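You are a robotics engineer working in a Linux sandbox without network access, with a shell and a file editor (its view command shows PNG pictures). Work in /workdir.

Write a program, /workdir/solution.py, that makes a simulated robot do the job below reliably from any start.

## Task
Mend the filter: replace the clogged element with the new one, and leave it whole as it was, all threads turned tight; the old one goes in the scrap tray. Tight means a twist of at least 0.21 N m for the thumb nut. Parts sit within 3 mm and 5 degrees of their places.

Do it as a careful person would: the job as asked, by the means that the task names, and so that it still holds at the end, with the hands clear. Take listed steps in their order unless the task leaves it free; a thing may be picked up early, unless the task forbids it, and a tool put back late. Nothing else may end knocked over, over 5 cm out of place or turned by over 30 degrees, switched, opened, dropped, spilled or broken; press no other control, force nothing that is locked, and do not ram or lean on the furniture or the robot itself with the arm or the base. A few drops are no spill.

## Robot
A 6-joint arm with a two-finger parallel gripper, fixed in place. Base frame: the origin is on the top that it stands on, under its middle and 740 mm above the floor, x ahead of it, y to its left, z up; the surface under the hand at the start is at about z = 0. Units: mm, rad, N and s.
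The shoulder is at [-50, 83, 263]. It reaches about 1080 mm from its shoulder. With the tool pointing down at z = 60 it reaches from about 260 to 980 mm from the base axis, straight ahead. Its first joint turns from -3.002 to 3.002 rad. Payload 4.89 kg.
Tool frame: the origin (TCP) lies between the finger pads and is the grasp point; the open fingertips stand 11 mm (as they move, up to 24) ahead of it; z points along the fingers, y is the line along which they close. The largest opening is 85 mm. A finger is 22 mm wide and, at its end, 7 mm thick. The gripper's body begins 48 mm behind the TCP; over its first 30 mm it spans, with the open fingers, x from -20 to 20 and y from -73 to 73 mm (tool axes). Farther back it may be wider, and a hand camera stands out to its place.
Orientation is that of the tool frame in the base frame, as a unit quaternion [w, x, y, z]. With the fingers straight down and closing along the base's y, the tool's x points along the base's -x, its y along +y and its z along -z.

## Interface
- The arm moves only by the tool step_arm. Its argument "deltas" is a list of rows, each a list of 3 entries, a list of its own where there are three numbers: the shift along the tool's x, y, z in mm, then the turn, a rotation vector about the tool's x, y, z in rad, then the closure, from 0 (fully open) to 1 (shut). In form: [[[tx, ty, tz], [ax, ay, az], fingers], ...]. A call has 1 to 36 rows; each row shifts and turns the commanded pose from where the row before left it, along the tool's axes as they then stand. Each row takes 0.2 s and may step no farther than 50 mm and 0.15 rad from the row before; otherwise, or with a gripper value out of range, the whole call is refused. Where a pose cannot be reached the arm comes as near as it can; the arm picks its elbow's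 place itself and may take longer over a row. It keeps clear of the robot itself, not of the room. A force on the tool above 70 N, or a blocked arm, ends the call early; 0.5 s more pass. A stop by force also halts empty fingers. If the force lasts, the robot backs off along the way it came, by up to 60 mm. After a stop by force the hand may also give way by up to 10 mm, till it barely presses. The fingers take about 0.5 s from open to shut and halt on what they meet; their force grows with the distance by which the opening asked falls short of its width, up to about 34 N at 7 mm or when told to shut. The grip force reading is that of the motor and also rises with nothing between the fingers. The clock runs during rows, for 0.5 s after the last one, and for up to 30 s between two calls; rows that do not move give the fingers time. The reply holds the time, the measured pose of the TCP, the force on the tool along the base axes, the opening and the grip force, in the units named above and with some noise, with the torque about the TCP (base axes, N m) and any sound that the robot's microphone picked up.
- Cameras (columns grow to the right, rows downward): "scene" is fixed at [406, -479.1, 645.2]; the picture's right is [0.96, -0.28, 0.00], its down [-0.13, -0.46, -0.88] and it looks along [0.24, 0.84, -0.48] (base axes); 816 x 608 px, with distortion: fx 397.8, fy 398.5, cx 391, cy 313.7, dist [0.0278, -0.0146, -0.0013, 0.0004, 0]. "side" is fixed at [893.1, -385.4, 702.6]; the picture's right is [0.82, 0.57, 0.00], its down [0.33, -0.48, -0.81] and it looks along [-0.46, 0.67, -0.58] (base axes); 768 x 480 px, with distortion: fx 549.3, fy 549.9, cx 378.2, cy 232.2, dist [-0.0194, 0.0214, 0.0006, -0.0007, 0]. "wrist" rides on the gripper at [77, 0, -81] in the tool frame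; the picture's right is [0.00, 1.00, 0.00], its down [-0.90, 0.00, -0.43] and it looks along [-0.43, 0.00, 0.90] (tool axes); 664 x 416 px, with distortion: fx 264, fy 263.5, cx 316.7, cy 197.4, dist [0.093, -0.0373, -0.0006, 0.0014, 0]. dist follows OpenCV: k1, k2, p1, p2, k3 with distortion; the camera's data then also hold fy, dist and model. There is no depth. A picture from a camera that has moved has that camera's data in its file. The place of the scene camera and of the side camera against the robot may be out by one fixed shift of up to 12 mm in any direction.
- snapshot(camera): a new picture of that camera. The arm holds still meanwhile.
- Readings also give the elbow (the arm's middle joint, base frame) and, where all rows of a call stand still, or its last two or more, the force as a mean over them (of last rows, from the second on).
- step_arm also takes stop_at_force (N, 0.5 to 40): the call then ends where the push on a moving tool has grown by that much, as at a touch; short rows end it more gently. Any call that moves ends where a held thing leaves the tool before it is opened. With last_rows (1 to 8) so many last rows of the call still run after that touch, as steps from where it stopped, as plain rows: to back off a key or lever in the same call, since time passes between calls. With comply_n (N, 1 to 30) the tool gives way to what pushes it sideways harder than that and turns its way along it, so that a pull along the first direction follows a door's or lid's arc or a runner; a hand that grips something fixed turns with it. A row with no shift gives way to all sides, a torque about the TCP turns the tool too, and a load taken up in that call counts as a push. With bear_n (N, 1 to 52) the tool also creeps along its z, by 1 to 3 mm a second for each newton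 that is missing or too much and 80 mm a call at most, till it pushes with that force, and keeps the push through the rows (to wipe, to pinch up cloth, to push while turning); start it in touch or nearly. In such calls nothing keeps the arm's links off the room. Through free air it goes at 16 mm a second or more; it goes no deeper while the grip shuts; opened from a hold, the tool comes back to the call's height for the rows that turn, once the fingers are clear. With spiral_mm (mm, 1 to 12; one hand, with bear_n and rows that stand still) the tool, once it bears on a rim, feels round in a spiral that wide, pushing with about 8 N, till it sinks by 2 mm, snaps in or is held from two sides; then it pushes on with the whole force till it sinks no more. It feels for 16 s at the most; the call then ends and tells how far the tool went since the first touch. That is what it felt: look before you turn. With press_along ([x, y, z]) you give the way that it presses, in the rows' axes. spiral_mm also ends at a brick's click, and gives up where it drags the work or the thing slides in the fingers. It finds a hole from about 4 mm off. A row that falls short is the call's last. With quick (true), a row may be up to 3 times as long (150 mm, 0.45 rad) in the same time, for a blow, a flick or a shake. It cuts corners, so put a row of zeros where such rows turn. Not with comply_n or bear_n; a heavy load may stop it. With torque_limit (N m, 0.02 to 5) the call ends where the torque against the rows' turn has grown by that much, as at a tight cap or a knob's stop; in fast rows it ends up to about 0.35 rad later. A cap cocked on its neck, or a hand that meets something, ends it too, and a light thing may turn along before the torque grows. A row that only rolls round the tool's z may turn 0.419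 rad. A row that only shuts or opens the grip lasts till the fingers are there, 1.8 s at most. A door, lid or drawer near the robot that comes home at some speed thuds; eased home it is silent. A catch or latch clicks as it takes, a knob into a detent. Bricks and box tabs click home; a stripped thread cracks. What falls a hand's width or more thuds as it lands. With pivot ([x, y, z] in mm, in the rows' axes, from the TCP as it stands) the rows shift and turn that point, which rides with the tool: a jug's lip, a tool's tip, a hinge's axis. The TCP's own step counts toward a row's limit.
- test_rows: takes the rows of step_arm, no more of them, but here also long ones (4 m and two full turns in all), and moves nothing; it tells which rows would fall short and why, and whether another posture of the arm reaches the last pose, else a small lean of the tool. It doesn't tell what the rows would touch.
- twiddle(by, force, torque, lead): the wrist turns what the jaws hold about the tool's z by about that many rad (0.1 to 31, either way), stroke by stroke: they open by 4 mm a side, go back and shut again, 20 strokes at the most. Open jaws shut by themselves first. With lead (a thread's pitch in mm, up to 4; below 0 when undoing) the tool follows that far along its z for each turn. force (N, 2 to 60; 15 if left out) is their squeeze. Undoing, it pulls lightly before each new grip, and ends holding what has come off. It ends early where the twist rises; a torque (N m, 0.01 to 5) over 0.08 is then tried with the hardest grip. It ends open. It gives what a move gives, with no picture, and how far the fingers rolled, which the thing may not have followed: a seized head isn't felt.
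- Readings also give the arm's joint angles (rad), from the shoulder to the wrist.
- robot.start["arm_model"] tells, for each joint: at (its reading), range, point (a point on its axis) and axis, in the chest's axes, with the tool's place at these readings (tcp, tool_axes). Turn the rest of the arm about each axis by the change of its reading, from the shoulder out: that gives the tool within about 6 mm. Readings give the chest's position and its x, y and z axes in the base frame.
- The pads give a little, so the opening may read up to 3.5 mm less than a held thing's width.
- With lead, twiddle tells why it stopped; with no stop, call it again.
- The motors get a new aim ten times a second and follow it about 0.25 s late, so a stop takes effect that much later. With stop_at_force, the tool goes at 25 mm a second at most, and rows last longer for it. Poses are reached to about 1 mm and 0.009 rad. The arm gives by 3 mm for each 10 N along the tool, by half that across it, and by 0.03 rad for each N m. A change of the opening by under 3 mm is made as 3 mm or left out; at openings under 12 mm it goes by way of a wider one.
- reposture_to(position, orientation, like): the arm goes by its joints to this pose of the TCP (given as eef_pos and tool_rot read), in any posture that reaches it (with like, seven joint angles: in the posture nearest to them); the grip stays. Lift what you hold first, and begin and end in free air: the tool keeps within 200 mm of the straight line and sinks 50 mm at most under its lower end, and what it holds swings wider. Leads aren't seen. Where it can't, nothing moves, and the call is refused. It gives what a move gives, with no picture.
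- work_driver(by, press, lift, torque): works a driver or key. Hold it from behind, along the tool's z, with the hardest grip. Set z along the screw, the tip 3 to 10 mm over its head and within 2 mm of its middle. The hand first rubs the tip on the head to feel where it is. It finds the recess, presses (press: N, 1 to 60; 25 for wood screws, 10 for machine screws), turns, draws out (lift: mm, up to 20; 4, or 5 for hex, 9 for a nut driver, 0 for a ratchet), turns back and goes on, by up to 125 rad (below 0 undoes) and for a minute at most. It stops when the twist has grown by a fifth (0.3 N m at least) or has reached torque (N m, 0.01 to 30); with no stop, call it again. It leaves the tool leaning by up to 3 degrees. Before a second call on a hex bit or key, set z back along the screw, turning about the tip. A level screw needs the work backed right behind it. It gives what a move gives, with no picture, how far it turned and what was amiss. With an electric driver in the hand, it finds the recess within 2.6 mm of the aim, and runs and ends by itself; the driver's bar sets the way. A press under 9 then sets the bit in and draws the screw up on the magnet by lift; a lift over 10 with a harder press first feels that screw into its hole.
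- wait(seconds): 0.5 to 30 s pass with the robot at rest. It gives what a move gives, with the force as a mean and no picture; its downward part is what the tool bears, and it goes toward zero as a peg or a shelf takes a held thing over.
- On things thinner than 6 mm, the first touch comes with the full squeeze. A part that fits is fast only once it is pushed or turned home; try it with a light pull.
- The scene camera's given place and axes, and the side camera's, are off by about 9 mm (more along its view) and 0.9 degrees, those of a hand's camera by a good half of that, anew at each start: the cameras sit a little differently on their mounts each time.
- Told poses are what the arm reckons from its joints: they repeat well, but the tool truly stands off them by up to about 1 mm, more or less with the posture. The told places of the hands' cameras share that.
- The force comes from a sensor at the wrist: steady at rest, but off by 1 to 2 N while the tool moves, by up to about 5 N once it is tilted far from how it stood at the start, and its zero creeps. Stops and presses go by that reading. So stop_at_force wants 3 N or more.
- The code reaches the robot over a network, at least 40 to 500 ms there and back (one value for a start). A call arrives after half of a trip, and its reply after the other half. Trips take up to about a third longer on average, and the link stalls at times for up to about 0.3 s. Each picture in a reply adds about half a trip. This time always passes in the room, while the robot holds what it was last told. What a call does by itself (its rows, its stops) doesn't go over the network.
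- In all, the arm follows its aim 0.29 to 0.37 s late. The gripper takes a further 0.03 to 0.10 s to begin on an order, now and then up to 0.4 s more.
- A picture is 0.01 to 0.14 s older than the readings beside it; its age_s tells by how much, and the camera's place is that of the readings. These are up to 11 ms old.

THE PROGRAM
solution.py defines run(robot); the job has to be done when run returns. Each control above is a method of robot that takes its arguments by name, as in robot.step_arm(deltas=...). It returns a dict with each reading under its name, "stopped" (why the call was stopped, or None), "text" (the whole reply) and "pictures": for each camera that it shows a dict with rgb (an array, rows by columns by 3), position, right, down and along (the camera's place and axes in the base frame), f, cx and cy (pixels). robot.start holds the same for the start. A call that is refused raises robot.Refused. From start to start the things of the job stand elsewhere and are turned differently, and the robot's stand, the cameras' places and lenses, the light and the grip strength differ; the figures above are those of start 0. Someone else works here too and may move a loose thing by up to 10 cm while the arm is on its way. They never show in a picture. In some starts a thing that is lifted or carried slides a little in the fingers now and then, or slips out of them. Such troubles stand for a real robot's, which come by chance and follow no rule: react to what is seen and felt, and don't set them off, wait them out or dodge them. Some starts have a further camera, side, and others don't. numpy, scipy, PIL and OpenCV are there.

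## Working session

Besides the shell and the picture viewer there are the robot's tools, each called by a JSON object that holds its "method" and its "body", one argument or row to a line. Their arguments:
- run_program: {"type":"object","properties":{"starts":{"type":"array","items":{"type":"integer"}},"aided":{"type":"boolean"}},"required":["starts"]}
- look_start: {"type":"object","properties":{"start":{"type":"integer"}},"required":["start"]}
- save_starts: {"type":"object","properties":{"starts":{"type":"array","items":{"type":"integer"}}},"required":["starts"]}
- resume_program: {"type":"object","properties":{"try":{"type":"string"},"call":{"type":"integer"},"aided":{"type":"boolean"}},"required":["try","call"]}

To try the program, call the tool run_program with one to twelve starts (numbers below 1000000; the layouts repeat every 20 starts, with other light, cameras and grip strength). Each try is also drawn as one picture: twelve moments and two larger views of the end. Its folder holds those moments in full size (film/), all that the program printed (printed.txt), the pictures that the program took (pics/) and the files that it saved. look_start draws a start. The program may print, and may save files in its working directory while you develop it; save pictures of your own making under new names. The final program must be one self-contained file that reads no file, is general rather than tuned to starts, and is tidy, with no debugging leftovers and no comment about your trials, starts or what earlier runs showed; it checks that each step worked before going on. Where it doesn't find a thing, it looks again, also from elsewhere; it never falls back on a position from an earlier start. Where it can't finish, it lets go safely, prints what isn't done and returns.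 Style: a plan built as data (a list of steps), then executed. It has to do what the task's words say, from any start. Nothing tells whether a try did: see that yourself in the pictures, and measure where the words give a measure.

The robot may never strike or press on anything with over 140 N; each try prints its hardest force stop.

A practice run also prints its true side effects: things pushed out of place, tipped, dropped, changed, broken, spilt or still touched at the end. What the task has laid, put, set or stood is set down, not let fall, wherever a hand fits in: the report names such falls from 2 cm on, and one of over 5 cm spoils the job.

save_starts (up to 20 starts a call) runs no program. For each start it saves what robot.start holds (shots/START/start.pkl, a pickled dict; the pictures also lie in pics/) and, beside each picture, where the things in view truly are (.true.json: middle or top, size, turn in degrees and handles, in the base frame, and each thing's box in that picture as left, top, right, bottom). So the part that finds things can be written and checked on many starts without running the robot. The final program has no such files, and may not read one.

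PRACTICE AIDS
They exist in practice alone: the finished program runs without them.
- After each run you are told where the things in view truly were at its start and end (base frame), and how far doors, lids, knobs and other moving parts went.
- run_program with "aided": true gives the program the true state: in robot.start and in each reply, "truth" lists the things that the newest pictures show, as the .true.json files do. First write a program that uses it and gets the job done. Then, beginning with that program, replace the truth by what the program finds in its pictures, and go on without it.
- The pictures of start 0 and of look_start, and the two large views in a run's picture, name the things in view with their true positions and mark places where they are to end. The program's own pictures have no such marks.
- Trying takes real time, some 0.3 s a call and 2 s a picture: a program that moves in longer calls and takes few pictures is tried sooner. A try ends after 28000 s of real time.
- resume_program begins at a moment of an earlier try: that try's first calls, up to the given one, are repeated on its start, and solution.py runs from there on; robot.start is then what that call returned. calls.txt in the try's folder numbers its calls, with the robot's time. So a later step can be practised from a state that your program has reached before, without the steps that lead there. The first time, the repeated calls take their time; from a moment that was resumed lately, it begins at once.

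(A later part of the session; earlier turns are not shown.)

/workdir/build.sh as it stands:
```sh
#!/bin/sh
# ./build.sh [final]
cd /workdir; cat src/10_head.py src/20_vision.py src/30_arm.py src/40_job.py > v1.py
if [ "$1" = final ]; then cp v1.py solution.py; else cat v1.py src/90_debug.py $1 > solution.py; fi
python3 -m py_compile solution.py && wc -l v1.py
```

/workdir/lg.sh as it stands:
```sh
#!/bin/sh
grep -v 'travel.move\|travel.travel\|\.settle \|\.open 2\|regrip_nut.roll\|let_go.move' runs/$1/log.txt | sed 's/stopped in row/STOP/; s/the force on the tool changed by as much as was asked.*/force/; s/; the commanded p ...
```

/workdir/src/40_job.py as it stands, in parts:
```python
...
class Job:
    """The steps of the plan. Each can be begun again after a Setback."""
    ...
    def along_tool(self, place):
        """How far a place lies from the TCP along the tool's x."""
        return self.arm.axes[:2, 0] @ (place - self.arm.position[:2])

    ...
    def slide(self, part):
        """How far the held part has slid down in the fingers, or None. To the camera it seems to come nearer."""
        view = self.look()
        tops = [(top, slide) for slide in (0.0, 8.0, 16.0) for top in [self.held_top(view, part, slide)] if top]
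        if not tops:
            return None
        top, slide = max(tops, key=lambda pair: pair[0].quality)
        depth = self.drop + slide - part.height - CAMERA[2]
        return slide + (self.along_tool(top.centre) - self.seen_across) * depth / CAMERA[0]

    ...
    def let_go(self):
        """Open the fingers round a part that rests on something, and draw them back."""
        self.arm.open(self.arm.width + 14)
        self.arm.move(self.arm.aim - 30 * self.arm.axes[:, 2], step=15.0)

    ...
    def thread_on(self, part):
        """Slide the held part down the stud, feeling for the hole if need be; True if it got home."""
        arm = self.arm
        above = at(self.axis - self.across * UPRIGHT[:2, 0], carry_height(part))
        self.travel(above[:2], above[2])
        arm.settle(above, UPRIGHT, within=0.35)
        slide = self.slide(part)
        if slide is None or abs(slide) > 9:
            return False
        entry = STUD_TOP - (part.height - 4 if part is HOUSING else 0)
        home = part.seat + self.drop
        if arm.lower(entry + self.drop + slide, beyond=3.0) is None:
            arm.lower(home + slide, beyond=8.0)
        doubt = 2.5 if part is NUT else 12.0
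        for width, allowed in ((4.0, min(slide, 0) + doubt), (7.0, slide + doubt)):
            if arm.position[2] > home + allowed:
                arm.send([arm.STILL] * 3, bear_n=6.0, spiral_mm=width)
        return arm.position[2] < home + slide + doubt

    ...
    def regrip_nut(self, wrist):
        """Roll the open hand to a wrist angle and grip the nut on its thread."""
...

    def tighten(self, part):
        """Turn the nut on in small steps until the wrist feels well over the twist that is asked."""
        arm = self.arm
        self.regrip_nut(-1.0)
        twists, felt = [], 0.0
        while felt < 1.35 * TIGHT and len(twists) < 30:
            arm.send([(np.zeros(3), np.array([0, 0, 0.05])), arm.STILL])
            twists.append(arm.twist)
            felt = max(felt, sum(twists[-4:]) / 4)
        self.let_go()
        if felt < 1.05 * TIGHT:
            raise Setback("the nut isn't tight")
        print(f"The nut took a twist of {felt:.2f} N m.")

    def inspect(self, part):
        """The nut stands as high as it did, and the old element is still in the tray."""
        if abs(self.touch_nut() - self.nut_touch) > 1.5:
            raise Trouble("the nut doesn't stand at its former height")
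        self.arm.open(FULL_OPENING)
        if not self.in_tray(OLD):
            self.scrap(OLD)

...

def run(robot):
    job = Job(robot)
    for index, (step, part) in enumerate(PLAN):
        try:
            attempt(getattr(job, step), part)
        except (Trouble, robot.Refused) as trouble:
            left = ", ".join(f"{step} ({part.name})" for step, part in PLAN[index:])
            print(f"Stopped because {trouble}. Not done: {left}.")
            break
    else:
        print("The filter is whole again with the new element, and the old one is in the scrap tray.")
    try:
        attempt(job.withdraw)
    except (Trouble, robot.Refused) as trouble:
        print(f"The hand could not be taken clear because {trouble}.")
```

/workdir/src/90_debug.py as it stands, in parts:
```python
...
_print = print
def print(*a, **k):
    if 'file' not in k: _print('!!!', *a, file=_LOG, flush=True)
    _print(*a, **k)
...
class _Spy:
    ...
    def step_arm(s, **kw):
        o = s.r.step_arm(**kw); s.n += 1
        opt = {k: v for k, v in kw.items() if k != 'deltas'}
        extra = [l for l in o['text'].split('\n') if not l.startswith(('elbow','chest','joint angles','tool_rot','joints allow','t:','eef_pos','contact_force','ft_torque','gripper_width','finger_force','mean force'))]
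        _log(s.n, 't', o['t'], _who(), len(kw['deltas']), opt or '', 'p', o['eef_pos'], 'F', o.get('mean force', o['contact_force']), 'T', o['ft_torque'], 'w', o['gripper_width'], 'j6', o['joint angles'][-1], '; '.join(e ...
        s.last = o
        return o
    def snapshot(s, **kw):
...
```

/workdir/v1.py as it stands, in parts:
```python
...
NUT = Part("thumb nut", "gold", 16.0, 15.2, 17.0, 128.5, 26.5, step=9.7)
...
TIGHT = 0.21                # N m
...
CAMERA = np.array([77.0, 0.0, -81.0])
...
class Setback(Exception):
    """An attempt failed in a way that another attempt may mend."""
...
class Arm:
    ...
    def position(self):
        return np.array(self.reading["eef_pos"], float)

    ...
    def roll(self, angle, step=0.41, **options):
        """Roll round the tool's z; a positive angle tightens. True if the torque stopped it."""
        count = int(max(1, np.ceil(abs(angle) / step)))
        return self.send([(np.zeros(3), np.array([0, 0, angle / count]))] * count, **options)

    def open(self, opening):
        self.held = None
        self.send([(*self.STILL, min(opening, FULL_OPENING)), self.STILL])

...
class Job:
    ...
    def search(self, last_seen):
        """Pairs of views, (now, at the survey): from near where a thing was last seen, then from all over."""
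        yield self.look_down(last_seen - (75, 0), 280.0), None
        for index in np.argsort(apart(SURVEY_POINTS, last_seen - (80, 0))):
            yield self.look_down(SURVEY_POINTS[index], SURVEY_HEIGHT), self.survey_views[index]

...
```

```bash
cd /workdir && python3 - <<'E'
p='src/40_job.py'; s=open(p).read()
a=s.index('    def tighten(self'); b=s.index('    def inspect(self')
s=s[:a]+'''    def tighten(self, part):
        """Turn the nut finger-tight, till the pads slip on it. The twist reading is jumpy, so it is averaged."""
        self.regrip_nut(-1.2)
        twists, felt = [], 0.0
        while len(twists) < 24 and felt < 1.8 * TIGHT:
            self.arm.roll(0.1)
            twists.append(self.arm.twist)
            felt = sum(twists[-10:]) / 10
        self.let_go()
        if felt < 1.15 * TIGHT:
            raise Setback("the nut isn't tight")
        print(f"The nut took a twist of {felt:.2f} N m.")

'''+s[b:]
open(p,'w').write(s)
p='src/90_debug.py'; s=open(p).read()
s=s.replace("'j6', o['joint angles'][-1],","'j6', o['joint angles'][-1], 'ff', o['finger_force'],")
open(p,'w').write(s)
E
cat > src/x_twist.py <<'E'

def run(robot):
    job = Job(robot); arm = job.arm
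    arm.opening = arm.width
    o = robot.snapshot(camera="wrist")
    def yaw():
        o = robot.snapshot(camera="wrist")
        return [t['yaw'] for t in o['truth'] if t['name'] == 'thumb nut'][0]
    job.axis = arm.position[:2]
    _print('at stop', yaw())
    for i in range(4):
        job.tighten(NUT); _print(yaw())
E
sed -i 's/^def run(robot):/_init2 = _init\ndef run(robot):/; s/    job = Job(robot); arm/    job = Job.__new__(Job); _init2(job, robot); arm/' src/x_twist.py; ./build.sh src/x_twist.py;  for s in 152 207 203; do grep "screw_down.turn_nut" runs/022_start$s/log.txt | tail -1| cut -c1-80;done
```

```text
1098 v1.py
327 t 551.9 screw_down.turn_nut.roll 18 {'torque_limit': 0.12} p [500.7, 239.1, 
353 t 609.2 screw_down.turn_nut.roll 19 {'torque_limit': 0.12} p [550.0, 240.2, 
334 t 557.1 screw_down.turn_nut.roll 19 {'torque_limit': 0.12} p [500.9, 139.9, 
```

{"method": "resume_program", "body": {
  "try": "022_start203",
  "call": 334,
  "aided": true
}}

```text
start 203: the program ran to its end; ended at 707 s after 143 calls; force stops 0; side effects: none; picture: runs/030_start203/film.png
truly, at the start (base frame, mm): new element middle [598.0, 45.0, 25.0], turned -87.0 degrees; filter housing middle [500.0, 140.0, 73.0], turned 0.0 degrees; sealing collar middle [500.0, 140.0, 116.0], turned 0.0 degrees; thumb nut middle [500.0, 140.0, 129.0], turned 0.0 degrees; scrap tray top [674.0, 183.0, 4.0], turned -40.0 degrees
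truly, at the end (base frame, mm): new element middle [500.0, 140.0, 65.0], turned -87.0 degrees; filter housing middle [500.0, 140.0, 73.0], turned 0.0 degrees; sealing collar middle [500.0, 140.0, 116.0], turned 0.0 degrees; thumb nut middle [500.0, 140.0, 129.0], turned 127.0 degrees; clogged element middle [674.0, 184.0, 29.0], turned 0.0 degrees; scrap tray top [674.0, 183.0, 4.0], turned -40.0 degrees; scrap tray middle [674.0, 183.0, 15.0], turned 140.0 degrees; leaflet middle [556.0, 428.0, 133.0], turned 6.0 degrees
at stop 159.0
The nut took a twist of 0.31 N m.
135.0
The nut took a twist of 0.34 N m.
132.0
The nut took a twist of 0.36 N m.
129.0
The nut took a twist of 0.34 N m.
127.0
```

{"method": "resume_program", "body": {
  "try": "022_start207",
  "call": 353,
  "aided": true
}}

```text
start 207: the program ran to its end; ended at 772 s after 142 calls; force stops 0; side effects: none; picture: runs/031_start207/film.png
truly, at the start (base frame, mm): new element middle [693.0, 278.0, 25.0], turned 68.0 degrees; filter housing middle [550.0, 240.0, 73.0], turned 0.0 degrees; sealing collar middle [550.0, 240.0, 116.0], turned 0.0 degrees; thumb nut middle [550.0, 240.0, 129.0], turned 0.0 degrees; scrap tray top [800.0, 350.0, 4.0], turned 180.0 degrees; leaflet middle [424.0, 460.0, 133.0], turned -11.0 degrees
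truly, at the end (base frame, mm): new element middle [550.0, 240.0, 65.0], turned 68.0 degrees; filter housing middle [551.0, 240.0, 73.0], turned 0.0 degrees; sealing collar middle [551.0, 240.0, 116.0], turned 8.0 degrees; thumb nut middle [550.0, 240.0, 129.0], turned 168.0 degrees; clogged element middle [799.0, 350.0, 29.0], turned 0.0 degrees; scrap tray top [800.0, 350.0, 4.0], turned 180.0 degrees; leaflet middle [424.0, 460.0, 133.0], turned -11.0 degrees; scrap tray middle [800.0, 350.0, 15.0], turned 0.0 degrees
at stop -164.0
The nut took a twist of 0.25 N m.
175.0
The nut took a twist of 0.27 N m.
173.0
The nut took a twist of 0.29 N m.
170.0
The nut took a twist of 0.31 N m.
168.0
```

{"method": "resume_program", "body": {
  "try": "022_start152",
  "call": 327,
  "aided": true
}}

```text
start 152: the program ran to its end; ended at 700 s after 138 calls; force stops 0; side effects: none; picture: runs/032_start152/film.png
truly, at the start (base frame, mm): new element middle [484.0, 415.0, 25.0], turned 149.0 degrees; filter housing middle [500.0, 240.0, 73.0], turned 0.0 degrees; sealing collar middle [500.0, 240.0, 116.0], turned 0.0 degrees; thumb nut middle [500.0, 240.0, 129.0], turned 0.0 degrees; scrap tray top [750.0, 350.0, 4.0], turned 180.0 degrees; leaflet middle [508.0, 568.0, 133.0], turned 1.0 degrees
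truly, at the end (base frame, mm): new element middle [500.0, 240.0, 65.0], turned 70.0 degrees; filter housing middle [500.0, 240.0, 73.0], turned 0.0 degrees; sealing collar middle [500.0, 240.0, 116.0], turned 0.0 degrees; thumb nut middle [500.0, 240.0, 129.0], turned 166.0 degrees; clogged element middle [751.0, 351.0, 29.0], turned 0.0 degrees; scrap tray top [750.0, 350.0, 4.0], turned 180.0 degrees; scrap tray middle [750.0, 350.0, 15.0], turned 0.0 degrees; leaflet middle [508.0, 568.0, 133.0], turned 1.0 degrees
at stop -167.0
The nut took a twist of 0.30 N m.
174.0
The nut took a twist of 0.31 N m.
171.0
The nut took a twist of 0.36 N m.
168.0
The nut took a twist of 0.34 N m.
166.0
```

```bash
cd /workdir && python3 - <<'E'
p='src/40_job.py'; s=open(p).read()
a=s.index('    def tighten(self'); b=s.index('    def inspect(self')
s=s[:a]+'''    def tighten(self, part):
        """Turn the nut finger-tight, with the pads slipping on it. The twist reading is jumpy, so it is averaged."""
        for _ in range(3):
            self.regrip_nut(-1.2)
            twists = []
            for _ in range(24):
                self.arm.roll(0.1)
                twists.append(self.arm.twist)
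            felt = np.mean(twists[-12:])
            if felt > 1.4 * TIGHT:
                break
        self.let_go()
        if felt < 1.1 * TIGHT:
            raise Setback("the nut isn't tight")
        print(f"The nut took a twist of {felt:.2f} N m.")

'''+s[b:]
open(p,'w').write(s)
E
./build.sh
```

```text
1101 v1.py
```

{"method": "run_program", "body": {
  "starts": [222,223,224,225,226,227,228,229,230,231,232,233],
  "aided": true
}}

```text
start 222: the program ran to its end; ended at 666 s after 387 calls; force stops 0; side effects: none; picture: runs/033_start222/film.png
truly, at the start (base frame, mm): new element middle [723.0, 134.0, 25.0], turned -2.0 degrees; filter housing middle [500.0, 140.0, 73.0], turned 0.0 degrees; sealing collar middle [500.0, 140.0, 116.0], turned 0.0 degrees; thumb nut middle [500.0, 140.0, 129.0], turned 0.0 degrees; scrap tray top [663.0, 33.0, 4.0], turned 176.0 degrees; leaflet middle [460.0, 410.0, 133.0], turned -16.0 degrees
truly, at the end (base frame, mm): new element middle [501.0, 140.0, 65.0], turned -2.0 degrees; filter housing middle [500.0, 139.0, 73.0], turned -3.0 degrees; sealing collar middle [501.0, 140.0, 116.0], turned 0.0 degrees; thumb nut middle [500.0, 140.0, 129.0], turned -164.0 degrees; clogged element middle [664.0, 34.0, 29.0], turned 0.0 degrees; scrap tray top [663.0, 33.0, 4.0], turned 176.0 degrees; scrap tray middle [663.0, 33.0, 15.0], turned -4.0 degrees; torch middle [880.0, -35.0, 22.0], turned -13.0 degrees
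Setback: the thumb nut slipped out of the fingers; trying again.
The nut took a twist of 0.34 N m.
The filter is whole again with the new element, and the old one is in the scrap tray.

start 223: the program ran to its end; ended at 663 s after 361 calls; force stops 0; side effects: none; picture: runs/033_start223/film.png
truly, at the start (base frame, mm): new element middle [598.0, 45.0, 25.0], turned -87.0 degrees; filter housing middle [500.0, 140.0, 73.0], turned 0.0 degrees; sealing collar middle [500.0, 140.0, 116.0], turned 0.0 degrees; thumb nut middle [500.0, 140.0, 129.0], turned 0.0 degrees; scrap tray top [674.0, 183.0, 4.0], turned -40.0 degrees; leaflet middle [556.0, 428.0, 133.0], turned 6.0 degrees
truly, at the end (base frame, mm): new element middle [500.0, 140.0, 65.0], turned -87.0 degrees; filter housing middle [500.0, 139.0, 73.0], turned 4.0 degrees; sealing collar middle [501.0, 140.0, 116.0], turned 22.0 degrees; thumb nut middle [500.0, 140.0, 129.0], turned -177.0 degrees; clogged element middle [674.0, 182.0, 29.0], turned 0.0 degrees; scrap tray top [674.0, 183.0, 4.0], turned -40.0 degrees; scrap tray middle [674.0, 183.0, 15.0], turned 140.0 degrees; leaflet middle [556.0, 428.0, 133.0], turned 6.0 degrees; torch middle [880.0, -35.0, 22.0], turned -13.0 degrees
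The nut took a twist of 0.35 N m.
The filter is whole again with the new element, and the old one is in the scrap tray.

start 224: the program ran to its end; ended at 719 s after 379 calls; force stops 0; side effects: none; picture: runs/033_start224/film.png
truly, at the start (base frame, mm): new element middle [437.0, 81.0, 25.0], turned 100.0 degrees; filter housing middle [400.0, 190.0, 73.0], turned 0.0 degrees; sealing collar middle [400.0, 190.0, 116.0], turned 0.0 degrees; thumb nut middle [400.0, 190.0, 129.0], turned 0.0 degrees; scrap tray top [650.0, 300.0, 4.0], turned 180.0 degrees; scrap tray middle [650.0, 300.0, 15.0], turned 0.0 degrees
truly, at the end (base frame, mm): new element middle [401.0, 190.0, 65.0], turned 100.0 degrees; filter housing middle [400.0, 190.0, 73.0], turned 0.0 degrees; sealing collar middle [400.0, 190.0, 116.0], turned 0.0 degrees; thumb nut middle [400.0, 190.0, 129.0], turned 65.0 degrees; clogged element middle [649.0, 302.0, 29.0], turned 0.0 degrees; scrap tray top [650.0, 300.0, 4.0], turned -180.0 degrees; scrap tray middle [650.0, 300.0, 15.0], turned 0.0 degrees; leaflet middle [383.0, 502.0, 133.0], turned -2.0 degrees; torch middle [780.0, 15.0, 22.0], turned -13.0 degrees
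The nut took a twist of 0.42 N m.
The filter is whole again with the new element, and the old one is in the scrap tray.

start 225: the program ran to its end; ended at 669 s after 382 calls; force stops 0; side effects: none; picture: runs/033_start225/film.png
truly, at the start (base frame, mm): new element middle [749.0, 74.0, 25.0], turned 84.0 degrees; filter housing middle [550.0, 140.0, 73.0], turned 0.0 degrees; sealing collar middle [550.0, 140.0, 116.0], turned 0.0 degrees; thumb nut middle [550.0, 140.0, 129.0], turned 0.0 degrees; scrap tray top [800.0, 250.0, 4.0], turned 180.0 degrees
truly, at the end (base frame, mm): new element middle [550.0, 141.0, 65.0], turned 84.0 degrees; filter housing middle [550.0, 139.0, 73.0], turned 0.0 degrees; sealing collar middle [550.0, 140.0, 116.0], turned 0.0 degrees; thumb nut middle [550.0, 140.0, 129.0], turned 130.0 degrees; clogged element middle [798.0, 249.0, 29.0], turned 0.0 degrees; scrap tray top [800.0, 250.0, 4.0], turned -180.0 degrees; scrap tray middle [800.0, 250.0, 15.0], turned 0.0 degrees; leaflet middle [485.0, 408.0, 133.0], turned 16.0 degrees; torch middle [930.0, -35.0, 22.0], turned -13.0 degrees
The nut took a twist of 0.32 N m.
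The filter is whole again with the new element, and the old one is in the scrap tray.

start 226: the program ran to its end; ended at 794 s after 406 calls; force stops 0; side effects: none; picture: runs/033_start226/film.png
truly, at the start (base frame, mm): new element middle [486.0, 162.0, 25.0], turned -88.0 degrees; filter housing middle [400.0, 90.0, 73.0], turned 0.0 degrees; sealing collar middle [400.0, 90.0, 116.0], turned 0.0 degrees; thumb nut middle [400.0, 90.0, 129.0], turned 0.0 degrees; scrap tray top [650.0, 200.0, 4.0], turned 180.0 degrees; scrap tray middle [650.0, 200.0, 15.0], turned 0.0 degrees
truly, at the end (base frame, mm): new element middle [400.0, 89.0, 65.0], turned -88.0 degrees; filter housing middle [400.0, 90.0, 73.0], turned 0.0 degrees; sealing collar middle [400.0, 90.0, 116.0], turned 75.0 degrees; thumb nut middle [400.0, 90.0, 129.0], turned 138.0 degrees; clogged element middle [649.0, 202.0, 29.0], turned 0.0 degrees; scrap tray top [650.0, 200.0, 4.0], turned 180.0 degrees; scrap tray middle [650.0, 200.0, 15.0], turned 0.0 degrees; torch middle [780.0, -85.0, 22.0], turned -13.0 degrees; leaflet middle [344.0, 408.0, 133.0], turned -7.0 degrees
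Setback: the fingers missed the sealing collar; trying again.
Setback: the hand met something on its way down to the sealing collar; trying again.
The nut took a twist of 0.32 N m.
The filter is whole again with the new element, and the old one is in the scrap tray.

start 227: the program ran to its end; ended at 624 s after 372 calls; force stops 0; side effects: none; picture: runs/033_start227/film.png
truly, at the start (base frame, mm): new element middle [693.0, 279.0, 25.0], turned 68.0 degrees; filter housing middle [550.0, 240.0, 73.0], turned 0.0 degrees; sealing collar middle [550.0, 240.0, 116.0], turned 0.0 degrees; thumb nut middle [550.0, 240.0, 129.0], turned 0.0 degrees; scrap tray top [800.0, 350.0, 4.0], turned 180.0 degrees
truly, at the end (base frame, mm): new element middle [551.0, 240.0, 65.0], turned 69.0 degrees; filter housing middle [551.0, 241.0, 73.0], turned 0.0 degrees; sealing collar middle [550.0, 240.0, 116.0], turned 0.0 degrees; thumb nut middle [550.0, 240.0, 129.0], turned 174.0 degrees; clogged element middle [800.0, 350.0, 29.0], turned 0.0 degrees; scrap tray top [800.0, 350.0, 4.0], turned 180.0 degrees; scrap tray middle [800.0, 350.0, 15.0], turned 0.0 degrees; torch middle [930.0, 65.0, 22.0], turned -13.0 degrees; leaflet middle [424.0, 460.0, 133.0], turned -11.0 degrees
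The nut took a twist of 0.31 N m.
The filter is whole again with the new element, and the old one is in the scrap tray.

start 228: the program ran to its end; ended at 653 s after 373 calls; force stops 0; side effects: none; picture: runs/033_start228/film.png
truly, at the start (base frame, mm): new element middle [705.0, 34.0, 25.0], turned -52.0 degrees; filter housing middle [550.0, 90.0, 73.0], turned 0.0 degrees; sealing collar middle [550.0, 90.0, 116.0], turned 0.0 degrees; thumb nut middle [550.0, 90.0, 129.0], turned 0.0 degrees; scrap tray top [770.0, 156.0, 4.0], turned 30.0 degrees; leaflet middle [577.0, 384.0, 133.0], turned -4.0 degrees
truly, at the end (base frame, mm): new element middle [550.0, 90.0, 65.0], turned -52.0 degrees; filter housing middle [550.0, 90.0, 73.0], turned 0.0 degrees; sealing collar middle [550.0, 90.0, 116.0], turned 0.0 degrees; thumb nut middle [550.0, 90.0, 129.0], turned -168.0 degrees; clogged element middle [770.0, 156.0, 29.0], turned 0.0 degrees; scrap tray top [770.0, 156.0, 4.0], turned 30.0 degrees; scrap tray middle [770.0, 156.0, 15.0], turned -150.0 degrees; leaflet middle [577.0, 384.0, 133.0], turned -4.0 degrees; torch middle [930.0, -85.0, 22.0], turned -13.0 degrees
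The nut took a twist of 0.33 N m.
The filter is whole again with the new element, and the old one is in the scrap tray.

start 229: the program ran to its end; ended at 624 s after 403 calls; force stops 0; side effects: none; picture: runs/033_start229/film.png
truly, at the start (base frame, mm): new element middle [821.0, 176.0, 25.0], turned -21.0 degrees; filter housing middle [500.0, 240.0, 73.0], turned 0.0 degrees; sealing collar middle [500.0, 240.0, 116.0], turned 0.0 degrees; thumb nut middle [500.0, 240.0, 129.0], turned 0.0 degrees; scrap tray top [616.0, 149.0, 4.0], turned 119.0 degrees; scrap tray middle [616.0, 149.0, 15.0], turned -61.0 degrees
truly, at the end (base frame, mm): new element middle [500.0, 240.0, 65.0], turned -21.0 degrees; filter housing middle [500.0, 240.0, 73.0], turned 0.0 degrees; sealing collar middle [500.0, 240.0, 116.0], turned 0.0 degrees; thumb nut middle [500.0, 240.0, 129.0], turned 167.0 degrees; clogged element middle [615.0, 150.0, 29.0], turned 0.0 degrees; scrap tray top [616.0, 149.0, 4.0], turned 119.0 degrees; scrap tray middle [616.0, 149.0, 15.0], turned -61.0 degrees; leaflet middle [461.0, 440.0, 133.0], turned 16.0 degrees; torch middle [880.0, 65.0, 22.0], turned -13.0 degrees
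Setback: the thumb nut slipped out of the fingers; trying again.
Setback: the thumb nut slipped out of the fingers; trying again.
The nut took a twist of 0.32 N m.
The filter is whole again with the new element, and the old one is in the scrap tray.

start 230: the program ran to its end; ended at 638 s after 382 calls; force stops 0; side effects: none; picture: runs/033_start230/film.png
truly, at the start (base frame, mm): new element middle [658.0, 164.0, 25.0], turned 72.0 degrees; filter housing middle [550.0, 190.0, 73.0], turned 0.0 degrees; sealing collar middle [550.0, 190.0, 116.0], turned 0.0 degrees; thumb nut middle [550.0, 190.0, 129.0], turned 0.0 degrees; scrap tray top [800.0, 300.0, 4.0], turned 180.0 degrees; leaflet middle [485.0, 352.0, 133.0], turned 3.0 degrees; scrap tray middle [800.0, 300.0, 15.0], turned 0.0 degrees
truly, at the end (base frame, mm): new element middle [550.0, 190.0, 65.0], turned 50.0 degrees; filter housing middle [550.0, 190.0, 73.0], turned 0.0 degrees; sealing collar middle [551.0, 190.0, 116.0], turned 0.0 degrees; thumb nut middle [550.0, 190.0, 129.0], turned -177.0 degrees; clogged element middle [800.0, 301.0, 29.0], turned 0.0 degrees; scrap tray top [800.0, 300.0, 4.0], turned 180.0 degrees; scrap tray middle [800.0, 300.0, 15.0], turned 0.0 degrees; leaflet middle [485.0, 352.0, 133.0], turned 3.0 degrees; torch middle [930.0, 15.0, 22.0], turned -13.0 degrees
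The nut took a twist of 0.34 N m.
The filter is whole again with the new element, and the old one is in the scrap tray.

start 231: the program ran to its end; ended at 852 s after 410 calls; force stops 0; side effects: none; picture: runs/033_start231/film.png
truly, at the start (base frame, mm): new element middle [821.0, 113.0, 25.0], turned -61.0 degrees; filter housing middle [500.0, 90.0, 73.0], turned 0.0 degrees; sealing collar middle [500.0, 90.0, 116.0], turned 0.0 degrees; thumb nut middle [500.0, 90.0, 129.0], turned 0.0 degrees; scrap tray top [626.0, 109.0, 4.0], turned 92.0 degrees; leaflet middle [440.0, 361.0, 133.0], turned 17.0 degrees
truly, at the end (base frame, mm): new element middle [501.0, 90.0, 65.0], turned -61.0 degrees; filter housing middle [500.0, 90.0, 73.0], turned 0.0 degrees; sealing collar middle [500.0, 90.0, 116.0], turned 0.0 degrees; thumb nut middle [500.0, 90.0, 129.0], turned -13.0 degrees; clogged element middle [625.0, 108.0, 29.0], turned 0.0 degrees; scrap tray top [626.0, 109.0, 4.0], turned 92.0 degrees; scrap tray middle [626.0, 109.0, 15.0], turned -88.0 degrees; leaflet middle [440.0, 361.0, 133.0], turned 17.0 degrees; torch middle [880.0, -85.0, 22.0], turned -13.0 degrees
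Setback: the thumb nut slipped out of the fingers; trying again.
Setback: the thumb nut sticks on the stud; trying again.
The nut took a twist of 0.34 N m.
The filter is whole again with the new element, and the old one is in the scrap tray.

start 232: the program ran to its end; ended at 663 s after 425 calls; force stops 0; side effects: none; picture: runs/033_start232/film.png
truly, at the start (base frame, mm): new element middle [484.0, 415.0, 25.0], turned 149.0 degrees; filter housing middle [500.0, 240.0, 73.0], turned 0.0 degrees; sealing collar middle [500.0, 240.0, 116.0], turned 0.0 degrees; thumb nut middle [500.0, 240.0, 129.0], turned 0.0 degrees; scrap tray top [750.0, 350.0, 4.0], turned 180.0 degrees
truly, at the end (base frame, mm): new element middle [499.0, 240.0, 65.0], turned 70.0 degrees; filter housing middle [500.0, 239.0, 73.0], turned -4.0 degrees; sealing collar middle [501.0, 240.0, 116.0], turned 0.0 degrees; thumb nut middle [500.0, 240.0, 129.0], turned 168.0 degrees; clogged element middle [749.0, 351.0, 29.0], turned 0.0 degrees; scrap tray top [750.0, 350.0, 4.0], turned 180.0 degrees; scrap tray middle [750.0, 350.0, 15.0], turned 0.0 degrees; leaflet middle [508.0, 568.0, 133.0], turned 1.0 degrees; torch middle [880.0, 65.0, 22.0], turned -13.0 degrees
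The nut took a twist of 0.30 N m.
The filter is whole again with the new element, and the old one is in the scrap tray.

start 233: the program ran to its end; ended at 691 s after 422 calls; force stops 0; side effects: none; picture: runs/033_start233/film.png
truly, at the start (base frame, mm): new element middle [783.0, 172.0, 25.0], turned -99.0 degrees; filter housing middle [550.0, 190.0, 73.0], turned 0.0 degrees; sealing collar middle [550.0, 190.0, 116.0], turned 0.0 degrees; thumb nut middle [550.0, 190.0, 129.0], turned 0.0 degrees; scrap tray top [800.0, 300.0, 4.0], turned 180.0 degrees
truly, at the end (base frame, mm): new element middle [551.0, 190.0, 65.0], turned -102.0 degrees; filter housing middle [550.0, 190.0, 73.0], turned 0.0 degrees; sealing collar middle [550.0, 190.0, 116.0], turned 0.0 degrees; thumb nut middle [550.0, 190.0, 129.0], turned 179.0 degrees; clogged element middle [800.0, 300.0, 29.0], turned 0.0 degrees; scrap tray top [800.0, 300.0, 4.0], turned -180.0 degrees; scrap tray middle [800.0, 300.0, 15.0], turned 0.0 degrees; torch middle [930.0, 15.0, 22.0], turned -13.0 degrees; leaflet middle [436.0, 381.0, 133.0], turned -6.0 degrees
Setback: the filter housing slipped out of the fingers; trying again.
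The nut took a twist of 0.30 N m.
The filter is whole again with the new element, and the old one is in the scrap tray.
```

```bash
cd /workdir; python3 - <<'E'
import glob,re,numpy as np
for f in sorted(glob.glob('runs/033_*/log.txt')):
    L=[l for l in open(f) if re.match(r'\d+ t [\d.]+ tighten.roll',l)]
    tz=np.array([float(re.search(r'T \[[^,]*, [^,]*, ([^\]]*)\]',l)[1]) for l in L]); ff=np.mean([float(l.split(' ff ')[1].split()[0]) for l in L])
    print(f.split('/')[1],'ff %.1f'%ff,len(tz),np.round(tz.reshape(-1,6).mean(1),2),tz.max())
E
grep -il "crack" runs/033_*/log.txt; ./lg.sh 033_start226 190 | grep -B14 -A22 "fingers missed" | cut -c1-190
```

```text
033_start222 ff 30.9 24 [0.29 0.32 0.32 0.36] 0.51
033_start223 ff 42.2 24 [0.33 0.31 0.34 0.36] 0.59
033_start224 ff 42.3 24 [0.32 0.46 0.45 0.4 ] 0.63
033_start225 ff 41.9 24 [0.31 0.4  0.3  0.34] 0.5
033_start226 ff 38.4 24 [0.31 0.3  0.34 0.29] 0.48
033_start227 ff 40.6 24 [0.37 0.27 0.33 0.28] 0.49
033_start228 ff 38.4 24 [0.29 0.34 0.31 0.35] 0.48
033_start229 ff 31.5 24 [0.27 0.34 0.3  0.33] 0.49
033_start230 ff 39.3 24 [0.31 0.41 0.33 0.35] 0.57
033_start231 ff 39.2 24 [0.35 0.41 0.32 0.37] 0.56
033_start232 ff 36.8 72 [0.32 0.21 0.28 0.26 0.25 0.28 0.26 0.3  0.28 0.28 0.26 0.34] 0.5
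033_start233 ff 35.8 48 [0.23 0.34 0.25 0.3  0.31 0.3  0.27 0.33] 0.5
       measure ['filter housing', 112.0, ([399.93,  89.8 ])] -> [400.29  90.52] r 28.65 sup 0.96 q 0.43
       sits_on_stud ['filter housing'] -> True
===== fit ['sealing collar'] axis [399.93  89.8 ] mount [-1.6  -0.49 -2.4 ] [ 0.44 -0.35 -0.41]
250 t 488.6 SNAP fit.take.pick_up.locate.search.look_down.look 
       candidates ['sealing collar', None] -> [(([459.75, -29.76]), 0.0)]
252 t 491.7 SNAP fit.take.pick_up.locate.examine.look_down.look 
       measure ['sealing collar', 9.0, ([459.75, -29.76])] -> [460.12 -29.81] r 12.43 sup 1.00 q 0.62
       shows_end [9.0] -> True
       upside_down ['sealing collar', ([460.12, -29.81]), 9.0] -> False
       examine ['sealing collar', ([459.75, -29.76]), 0.0] -> (([460.12, -29.81]), 0.0, True, None)
       best_grip ['sealing collar'] -> Grip(place=([460.12, -29.81]), low=(2.0), width=26.0, yaw=(0.0), lean=(0.0))
255 t 495.3 SNAP fit.take.pick_up.grasp.look 
256 t 500.6 fit.take.pick_up.grasp.close_on.feel 18 {'saf': 5.0} p [460.2, -29.9, 27.9] F [-0.1, 0.6, 0.8] Tz 0.02 w 48.4 j6 -0.414 ff 0.1 
257 t 503.4 fit.take.pick_up.grasp.close_on.grasp 7  p [460.3, -29.9, 28.0] F [-0.23, 0.63, 0.83] Tz 0.02 w 0.0 j6 -0.414 ff 29.4 
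!!! Setback: the fingers missed the sealing collar; trying again.
262 t 510.8 SNAP fit.take.pick_up.locate.search.look_down.look 
       candidates ['sealing collar', None] -> [(([465.21,  46.95]), 0.0)]
264 t 513.9 SNAP fit.take.pick_up.locate.examine.look_down.look 
       measure ['sealing collar', 9.0, ([465.21,  46.95])] -> [465.88  47.16] r 12.45 sup 1.00 q 0.64
       shows_end [9.0] -> True
       upside_down ['sealing collar', ([465.88,  47.16]), 9.0] -> False
       examine ['sealing collar', ([465.21,  46.95]), 0.0] -> (([465.88,  47.16]), 0.0, True, None)
       best_grip ['sealing collar'] -> Grip(place=([465.88,  47.16]), low=(2.0), width=26.0, yaw=(0.19634954084936207), lean=(0.0))
267 t 517.5 SNAP fit.take.pick_up.grasp.look 
268 t 522.9 fit.take.pick_up.grasp.close_on.feel 18 {'saf': 5.0} p [466.2, 45.8, 34.5] F [-0.1, -0.7, -0.1] Tz 0.02 w 47.6 j6 -0.414 ff 0.1 STOP 18: force
269 t 524.9 fit.take.pick_up.grasp.close_on.move 5  p [465.7, 47.3, 114.7] F [0.0, 0.6, 0.4] Tz 0.01 w 48.0 j6 -0.41 ff 0.1 
!!! Setback: the hand met something on its way down to the sealing collar; trying again.
273 t 530.3 SNAP fit.take.pick_up.locate.search.look_down.look 
       candidates ['sealing collar', None] -> [(([465.17,  47.44]), 0.0)]
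275 t 533.4 SNAP fit.take.pick_up.locate.examine.look_down.look 
       measure ['sealing collar', 9.0, ([465.17,  47.44])] -> [465.86  47.48] r 12.44 sup 1.00 q 0.64
       shows_end [9.0] -> True
       upside_down ['sealing collar', ([465.86,  47.48]), 9.0] -> False
       examine ['sealing collar', ([465.17,  47.44]), 0.0] -> (([465.86,  47.48]), 0.0, True, None)
       best_grip ['sealing collar'] -> Grip(place=([465.86,  47.48]), low=(2.0), width=26.0, yaw=(-1.1780972450961724), lean=(0.0))
278 t 538.4 SNAP fit.take.pick_up.grasp.look 
279 t 543.7 fit.take.pick_up.grasp.close_on.feel 18 {'saf': 5.0} p [465.9, 46.7, 26.5] F [-0.5, 0.7, 1.0] Tz 0.03 w 48.0 j6 0.963 ff 0.2 
```

```bash
cd /workdir && ./lg.sh 033_start231 170 | grep -B6 -A42 "nut slipped" | grep -v regrip_nut | cut -c1-170
```

```text
277 t 563.7 SNAP fit.take.pick_up.grasp.look 
278 t 569.2 fit.take.pick_up.grasp.close_on.feel 18 {'saf': 5.0} p [501.8, -42.8, 26.7] F [0.0, 0.3, 1.1] Tz 0.02 w 54.4 j6 -0.403 ff 0.1 
279 t 572.0 fit.take.pick_up.grasp.close_on.grasp 7  p [501.8, -42.8, 26.6] F [-0.01, 0.38, 1.19] Tz 0.02 w 31.6 j6 -0.403 ff 38.7 
280 t 572.0 SNAP fit.take.pick_up.grasp.look ('HELD', ([-0.8,  0.8,  0.4]), 'tilt', 0)
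       measure ['thumb nut', (17.0), ([501.8, -42.8])] -> [501.27 -43.61] r 15.15 sup 0.59 q 0.18
281 t 574.3 fit.take.move 2  p [501.7, -42.6, 46.7] F [0.1, 0.3, 0.2] Tz -0.01 w 0.0 j6 -0.403 ff 32.6 STOP 2: the held thing left the tool
!!! Setback: the thumb nut slipped out of the fingers; trying again.
286 t 582.3 SNAP fit.take.sits_on_stud.look 
       measure ['thumb nut', 145.5, ([500.61,  89.6 ])] -> None
       sits_on_stud ['thumb nut'] -> False
289 t 586.4 SNAP fit.take.pick_up.locate.search.look_down.look 
       candidates ['thumb nut', None] -> [(([500.03, -42.51]), 0.0)]
291 t 589.9 SNAP fit.take.pick_up.locate.examine.look_down.look 
       measure ['thumb nut', 17.0, ([500.03, -42.51])] -> [501.24 -43.1 ] r 14.92 sup 1.00 q 0.59
       shows_end [17.0] -> True
       upside_down ['thumb nut', ([501.24, -43.1 ]), 17.0] -> False
       examine ['thumb nut', ([500.03, -42.51]), 0.0] -> (([501.24, -43.1 ]), 0.0, True, None)
       best_grip ['thumb nut'] -> Grip(place=([501.24, -43.1 ]), low=(2.4166666666666643), width=32.0, yaw=(0.0), lean=(0.0))
294 t 593.8 SNAP fit.take.pick_up.grasp.look 
295 t 599.2 fit.take.pick_up.grasp.close_on.feel 18 {'saf': 5.0} p [501.6, -43.0, 27.6] F [0.0, 0.2, 0.9] Tz 0.0 w 54.4 j6 -0.405 ff 0.1 
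296 t 602.0 fit.take.pick_up.grasp.close_on.grasp 7  p [501.5, -42.9, 27.5] F [-0.1, 0.13, 0.83] Tz 0.0 w 31.2 j6 -0.405 ff 40.4 
297 t 602.0 SNAP fit.take.pick_up.grasp.look ('HELD', ([-0.5, -0.1, -0.5]), 'tilt', 0)
       measure ['thumb nut', (17.0), ([501.5, -42.9])] -> [500.75 -44.06] r 15.46 sup 0.62 q 0.20
298 t 604.3 fit.take.move 2  p [501.2, -43.0, 47.0] F [0.3, 0.2, -1.4] Tz -0.01 w 31.2 j6 -0.405 ff 40.4 
303 t 611.8 SNAP fit.thread_on.slide.look ('HELD', ([-0.2,  0.5, -0.4]), 'tilt', 0)
       measure ['thumb nut', (167.9), ([501.2,  89.5])] -> [501.2   88.72] r 15.15 sup 0.51 q 0.15
       measure ['thumb nut', (159.9), ([501.2,  89.5])] -> [508.66  88.7 ] r 16.38 sup 0.66 q 0.17
       measure ['thumb nut', (151.9), ([501.2,  89.5])] -> [504.16  88.58] r 16.18 sup 0.47 q 0.07
       slide ['thumb nut'] -> -2.611126642410877
304 t 614.4 fit.thread_on.lower.feel 3 {'saf': 5.0} p [501.1, 89.6, 165.4] F [0.4, -0.2, 0.1] Tz 0.03 w 31.2 j6 -0.103 ff 40.2 
305 t 617.4 fit.thread_on.lower.feel 9 {'saf': 4.0} p [500.6, 89.6, 156.1] F [0.1, 0.1, 1.1] Tz 0.0 w 31.2 j6 -0.103 ff 40.8 STOP 9: force
306 t 621.9 fit.thread_on 3 {'bear_n': 6.0, 'spiral_mm': 4.0} p [500.4, 89.6, 156.1] F [-0.16, 0.45, 5.29] Tz -0.01 w 31.2 j6 -0.103 ff 40.5 the tool went since the first
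307 t 627.0 fit.thread_on 3 {'bear_n': 6.0, 'spiral_mm': 7.0} p [500.3, 89.6, 156.0] F [-0.69, 0.33, 5.48] Tz -0.01 w 31.2 j6 -0.103 ff 40.1 the tool went since the first
308 t 628.5 fit.park.take.feel 3 {'saf': 12.0} p [500.4, 89.6, 156.3] F [-0.2, 0.3, 1.0] Tz 0.0 w 31.2 j6 -0.103 ff 40.2 STOP 3: force
!!! Setback: the thumb nut sticks on the stud; trying again.
313 t 635.4 SNAP fit.take.sits_on_stud.look 
       measure ['thumb nut', 145.5, ([500.61,  89.6 ])] -> [500.03  88.99] r 15.28 sup 0.70 q 0.28
       sits_on_stud ['thumb nut'] -> True
320 t 650.8 fit.take.unscrew.move 1  p [500.8, 89.7, 156.6] F [0.1, 0.1, -0.4] Tz -0.01 w 31.6 j6 2.7 ff 39.6 
321 t 654.8 fit.take.unscrew.turn_nut.roll 14 {'torque_limit': 0.2} p [500.4, 89.6, 156.2] F [0.3, 0.2, -0.7] Tz 0.01 w 31.6 j6 -2.693 ff 39.1 
322 t 657.6 fit.take.unscrew.nut_lifts.feel 8 {'saf': 5.0} p [500.5, 89.6, 163.6] F [0.4, 0.5, -0.8] Tz 0.01 w 31.6 j6 -2.695 ff 39.3 
323 t 658.9 fit.take.feel 1 {'saf': 12.0} p [500.2, 89.6, 167.5] F [-0.3, 0.2, -1.0] Tz 0.0 w 31.6 j6 -2.695 ff 39.6 
326 t 665.3 SNAP fit.thread_on.slide.look ('HELD', ([-0.3,  0.5,  0.6]), 'tilt', 0)
       measure ['thumb nut', (168.9), ([500.3,  89.5])] -> [501.02  88.44] r 14.96 sup 0.47 q 0.14
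       measure ['thumb nut', (160.9), ([500.3,  89.5])] -> [508.49  88.48] r 16.39 sup 0.57 q 0.14
       measure ['thumb nut', (152.9), ([500.3,  89.5])] -> [503.7   88.56] r 16.04 sup 0.53 q 0.09
```

```bash
cd /workdir && python3 - <<'E'
p='src/40_job.py'; s=open(p).read()
s=s.replace("key=lambda pair: pair[0].quality)","key=lambda pair: pair[0].quality - abs(pair[0].radius / part.rim - 1))")
open(p,'w').write(s)
E
./build.sh; cat > t_slide2.py <<'E'
import re,sys,glob,numpy as np
from collections import defaultdict
RIM={'thumb nut':15.2,'sealing collar':12.5,'filter housing':28.5,'magnet ring':15.6,'clogged element':20.5,'new element':20.5}
E=defaultdict(list)
for f in sorted(sum([glob.glob(f'runs/{r}_*/log.txt') for r in sys.argv[1:]],[])):
    L=open(f).read().replace('array','').replace('np.float64','').split('\n')
    for i,l in enumerate(L):
        if 'slide.look' in l and 'HELD' in l:
            true=-float(re.search(r"\(\[\s*(\S+),\s*(\S+)\s*,\s*(\S+)\s*\]\)",l)[3].strip(','))
            c=[]
            for k in range(3):
                m=re.search(r"\['([a-z ]+)'.*r ([\d.]+) sup ([\d.]+) q ([\d.]+)",L[i+1+k])
                if m: c.append((k*8,float(m[4]),float(m[4])-abs(float(m[2])/RIM[m[1]]-1))); name=m[1]
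            est=L[i+4].split('-> ')[-1]
            if not c: print('none',f,l[:4],true); continue
            a=max(c,key=lambda x:x[1])[0]; b=max(c,key=lambda x:x[2])[0]
            E[name].append(float(est)-true)
            if a!=b or abs(b-true)>6 or abs(float(est)-true)>2.5: print(f.split('/')[1],l[:4],name,'true',true,'est %.1f'%float(est),'old',a,'new',b)
for k,v in E.items(): print(k,len(v),np.round([np.mean(v),np.std(v),min(v),max(v)],1))
E
python3 t_slide2.py 022 023 033
```

```text
1101 v1.pyTraceback (most recent call last):
  File "/workdir/t_slide2.py", line 9, in <module>
    true=-float(re.search(r"\(\[\s*(\S+),\s*(\S+)\s*,\s*(\S+)\s*\]\)",l)[3].strip(','))
                ~~~~~~~~~~~~~~~~~~~~~~~~~~~~~~~~~~~~~~~~~~~~~~~~~~~~~~~~^^^
TypeError: 'NoneType' object is not subscriptable
```

```bash
cd /workdir && python3 - <<'E'
s=open('t_slide2.py').read()
import re
a=s.index("true=-float"); b=s.index("\n",a)
s=s[:a]+"true=-float(l.split('([')[1].split('])')[0].split(',')[2])"+s[b:]
open('t_slide2.py','w').write(s)
E
python3 t_slide2.py 022 023 033
```

```text
022_start206 270  sealing collar true 2.4 est -0.8 old 0 new 0
023_start218 82 t thumb nut true -1.2 est 2.1 old 0 new 0
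033_start231 303  thumb nut true 0.4 est -2.6 old 8 new 0
033_start233 186  new element true 2.6 est 2.8 old 8 new 0
thumb nut 73 [-0.1  1.  -3.   3.3]
sealing collar 72 [-0.3  0.7 -3.2  1.2]
filter housing 73 [ 0.3  0.7 -1.4  1.9]
magnet ring 72 [-0.1  0.6 -1.8  1.2]
clogged element 36 [-0.2  0.6 -2.1  0.8]
new element 36 [ 0.4  0.7 -1.5  1.9]
```

```bash
cd /workdir && python3 - <<'E'
p='src/40_job.py'; s=open(p).read()
s=s.replace("return slide + (self.along_tool(top.centre) - self.seen_across) * depth / CAMERA[0]","return max(slide + (self.along_tool(top.centre) - self.seen_across) * depth / CAMERA[0], 0.0)")
s=s.replace("if slide is None or abs(slide) > 9:","if slide is None or slide > 9:")
s=s.replace("((4.0, min(slide, 0) + doubt), (7.0, slide + doubt))","((4.0, doubt), (7.0, slide + doubt))")
open(p,'w').write(s)
E
./build.sh
```

```text
1101 v1.py
```

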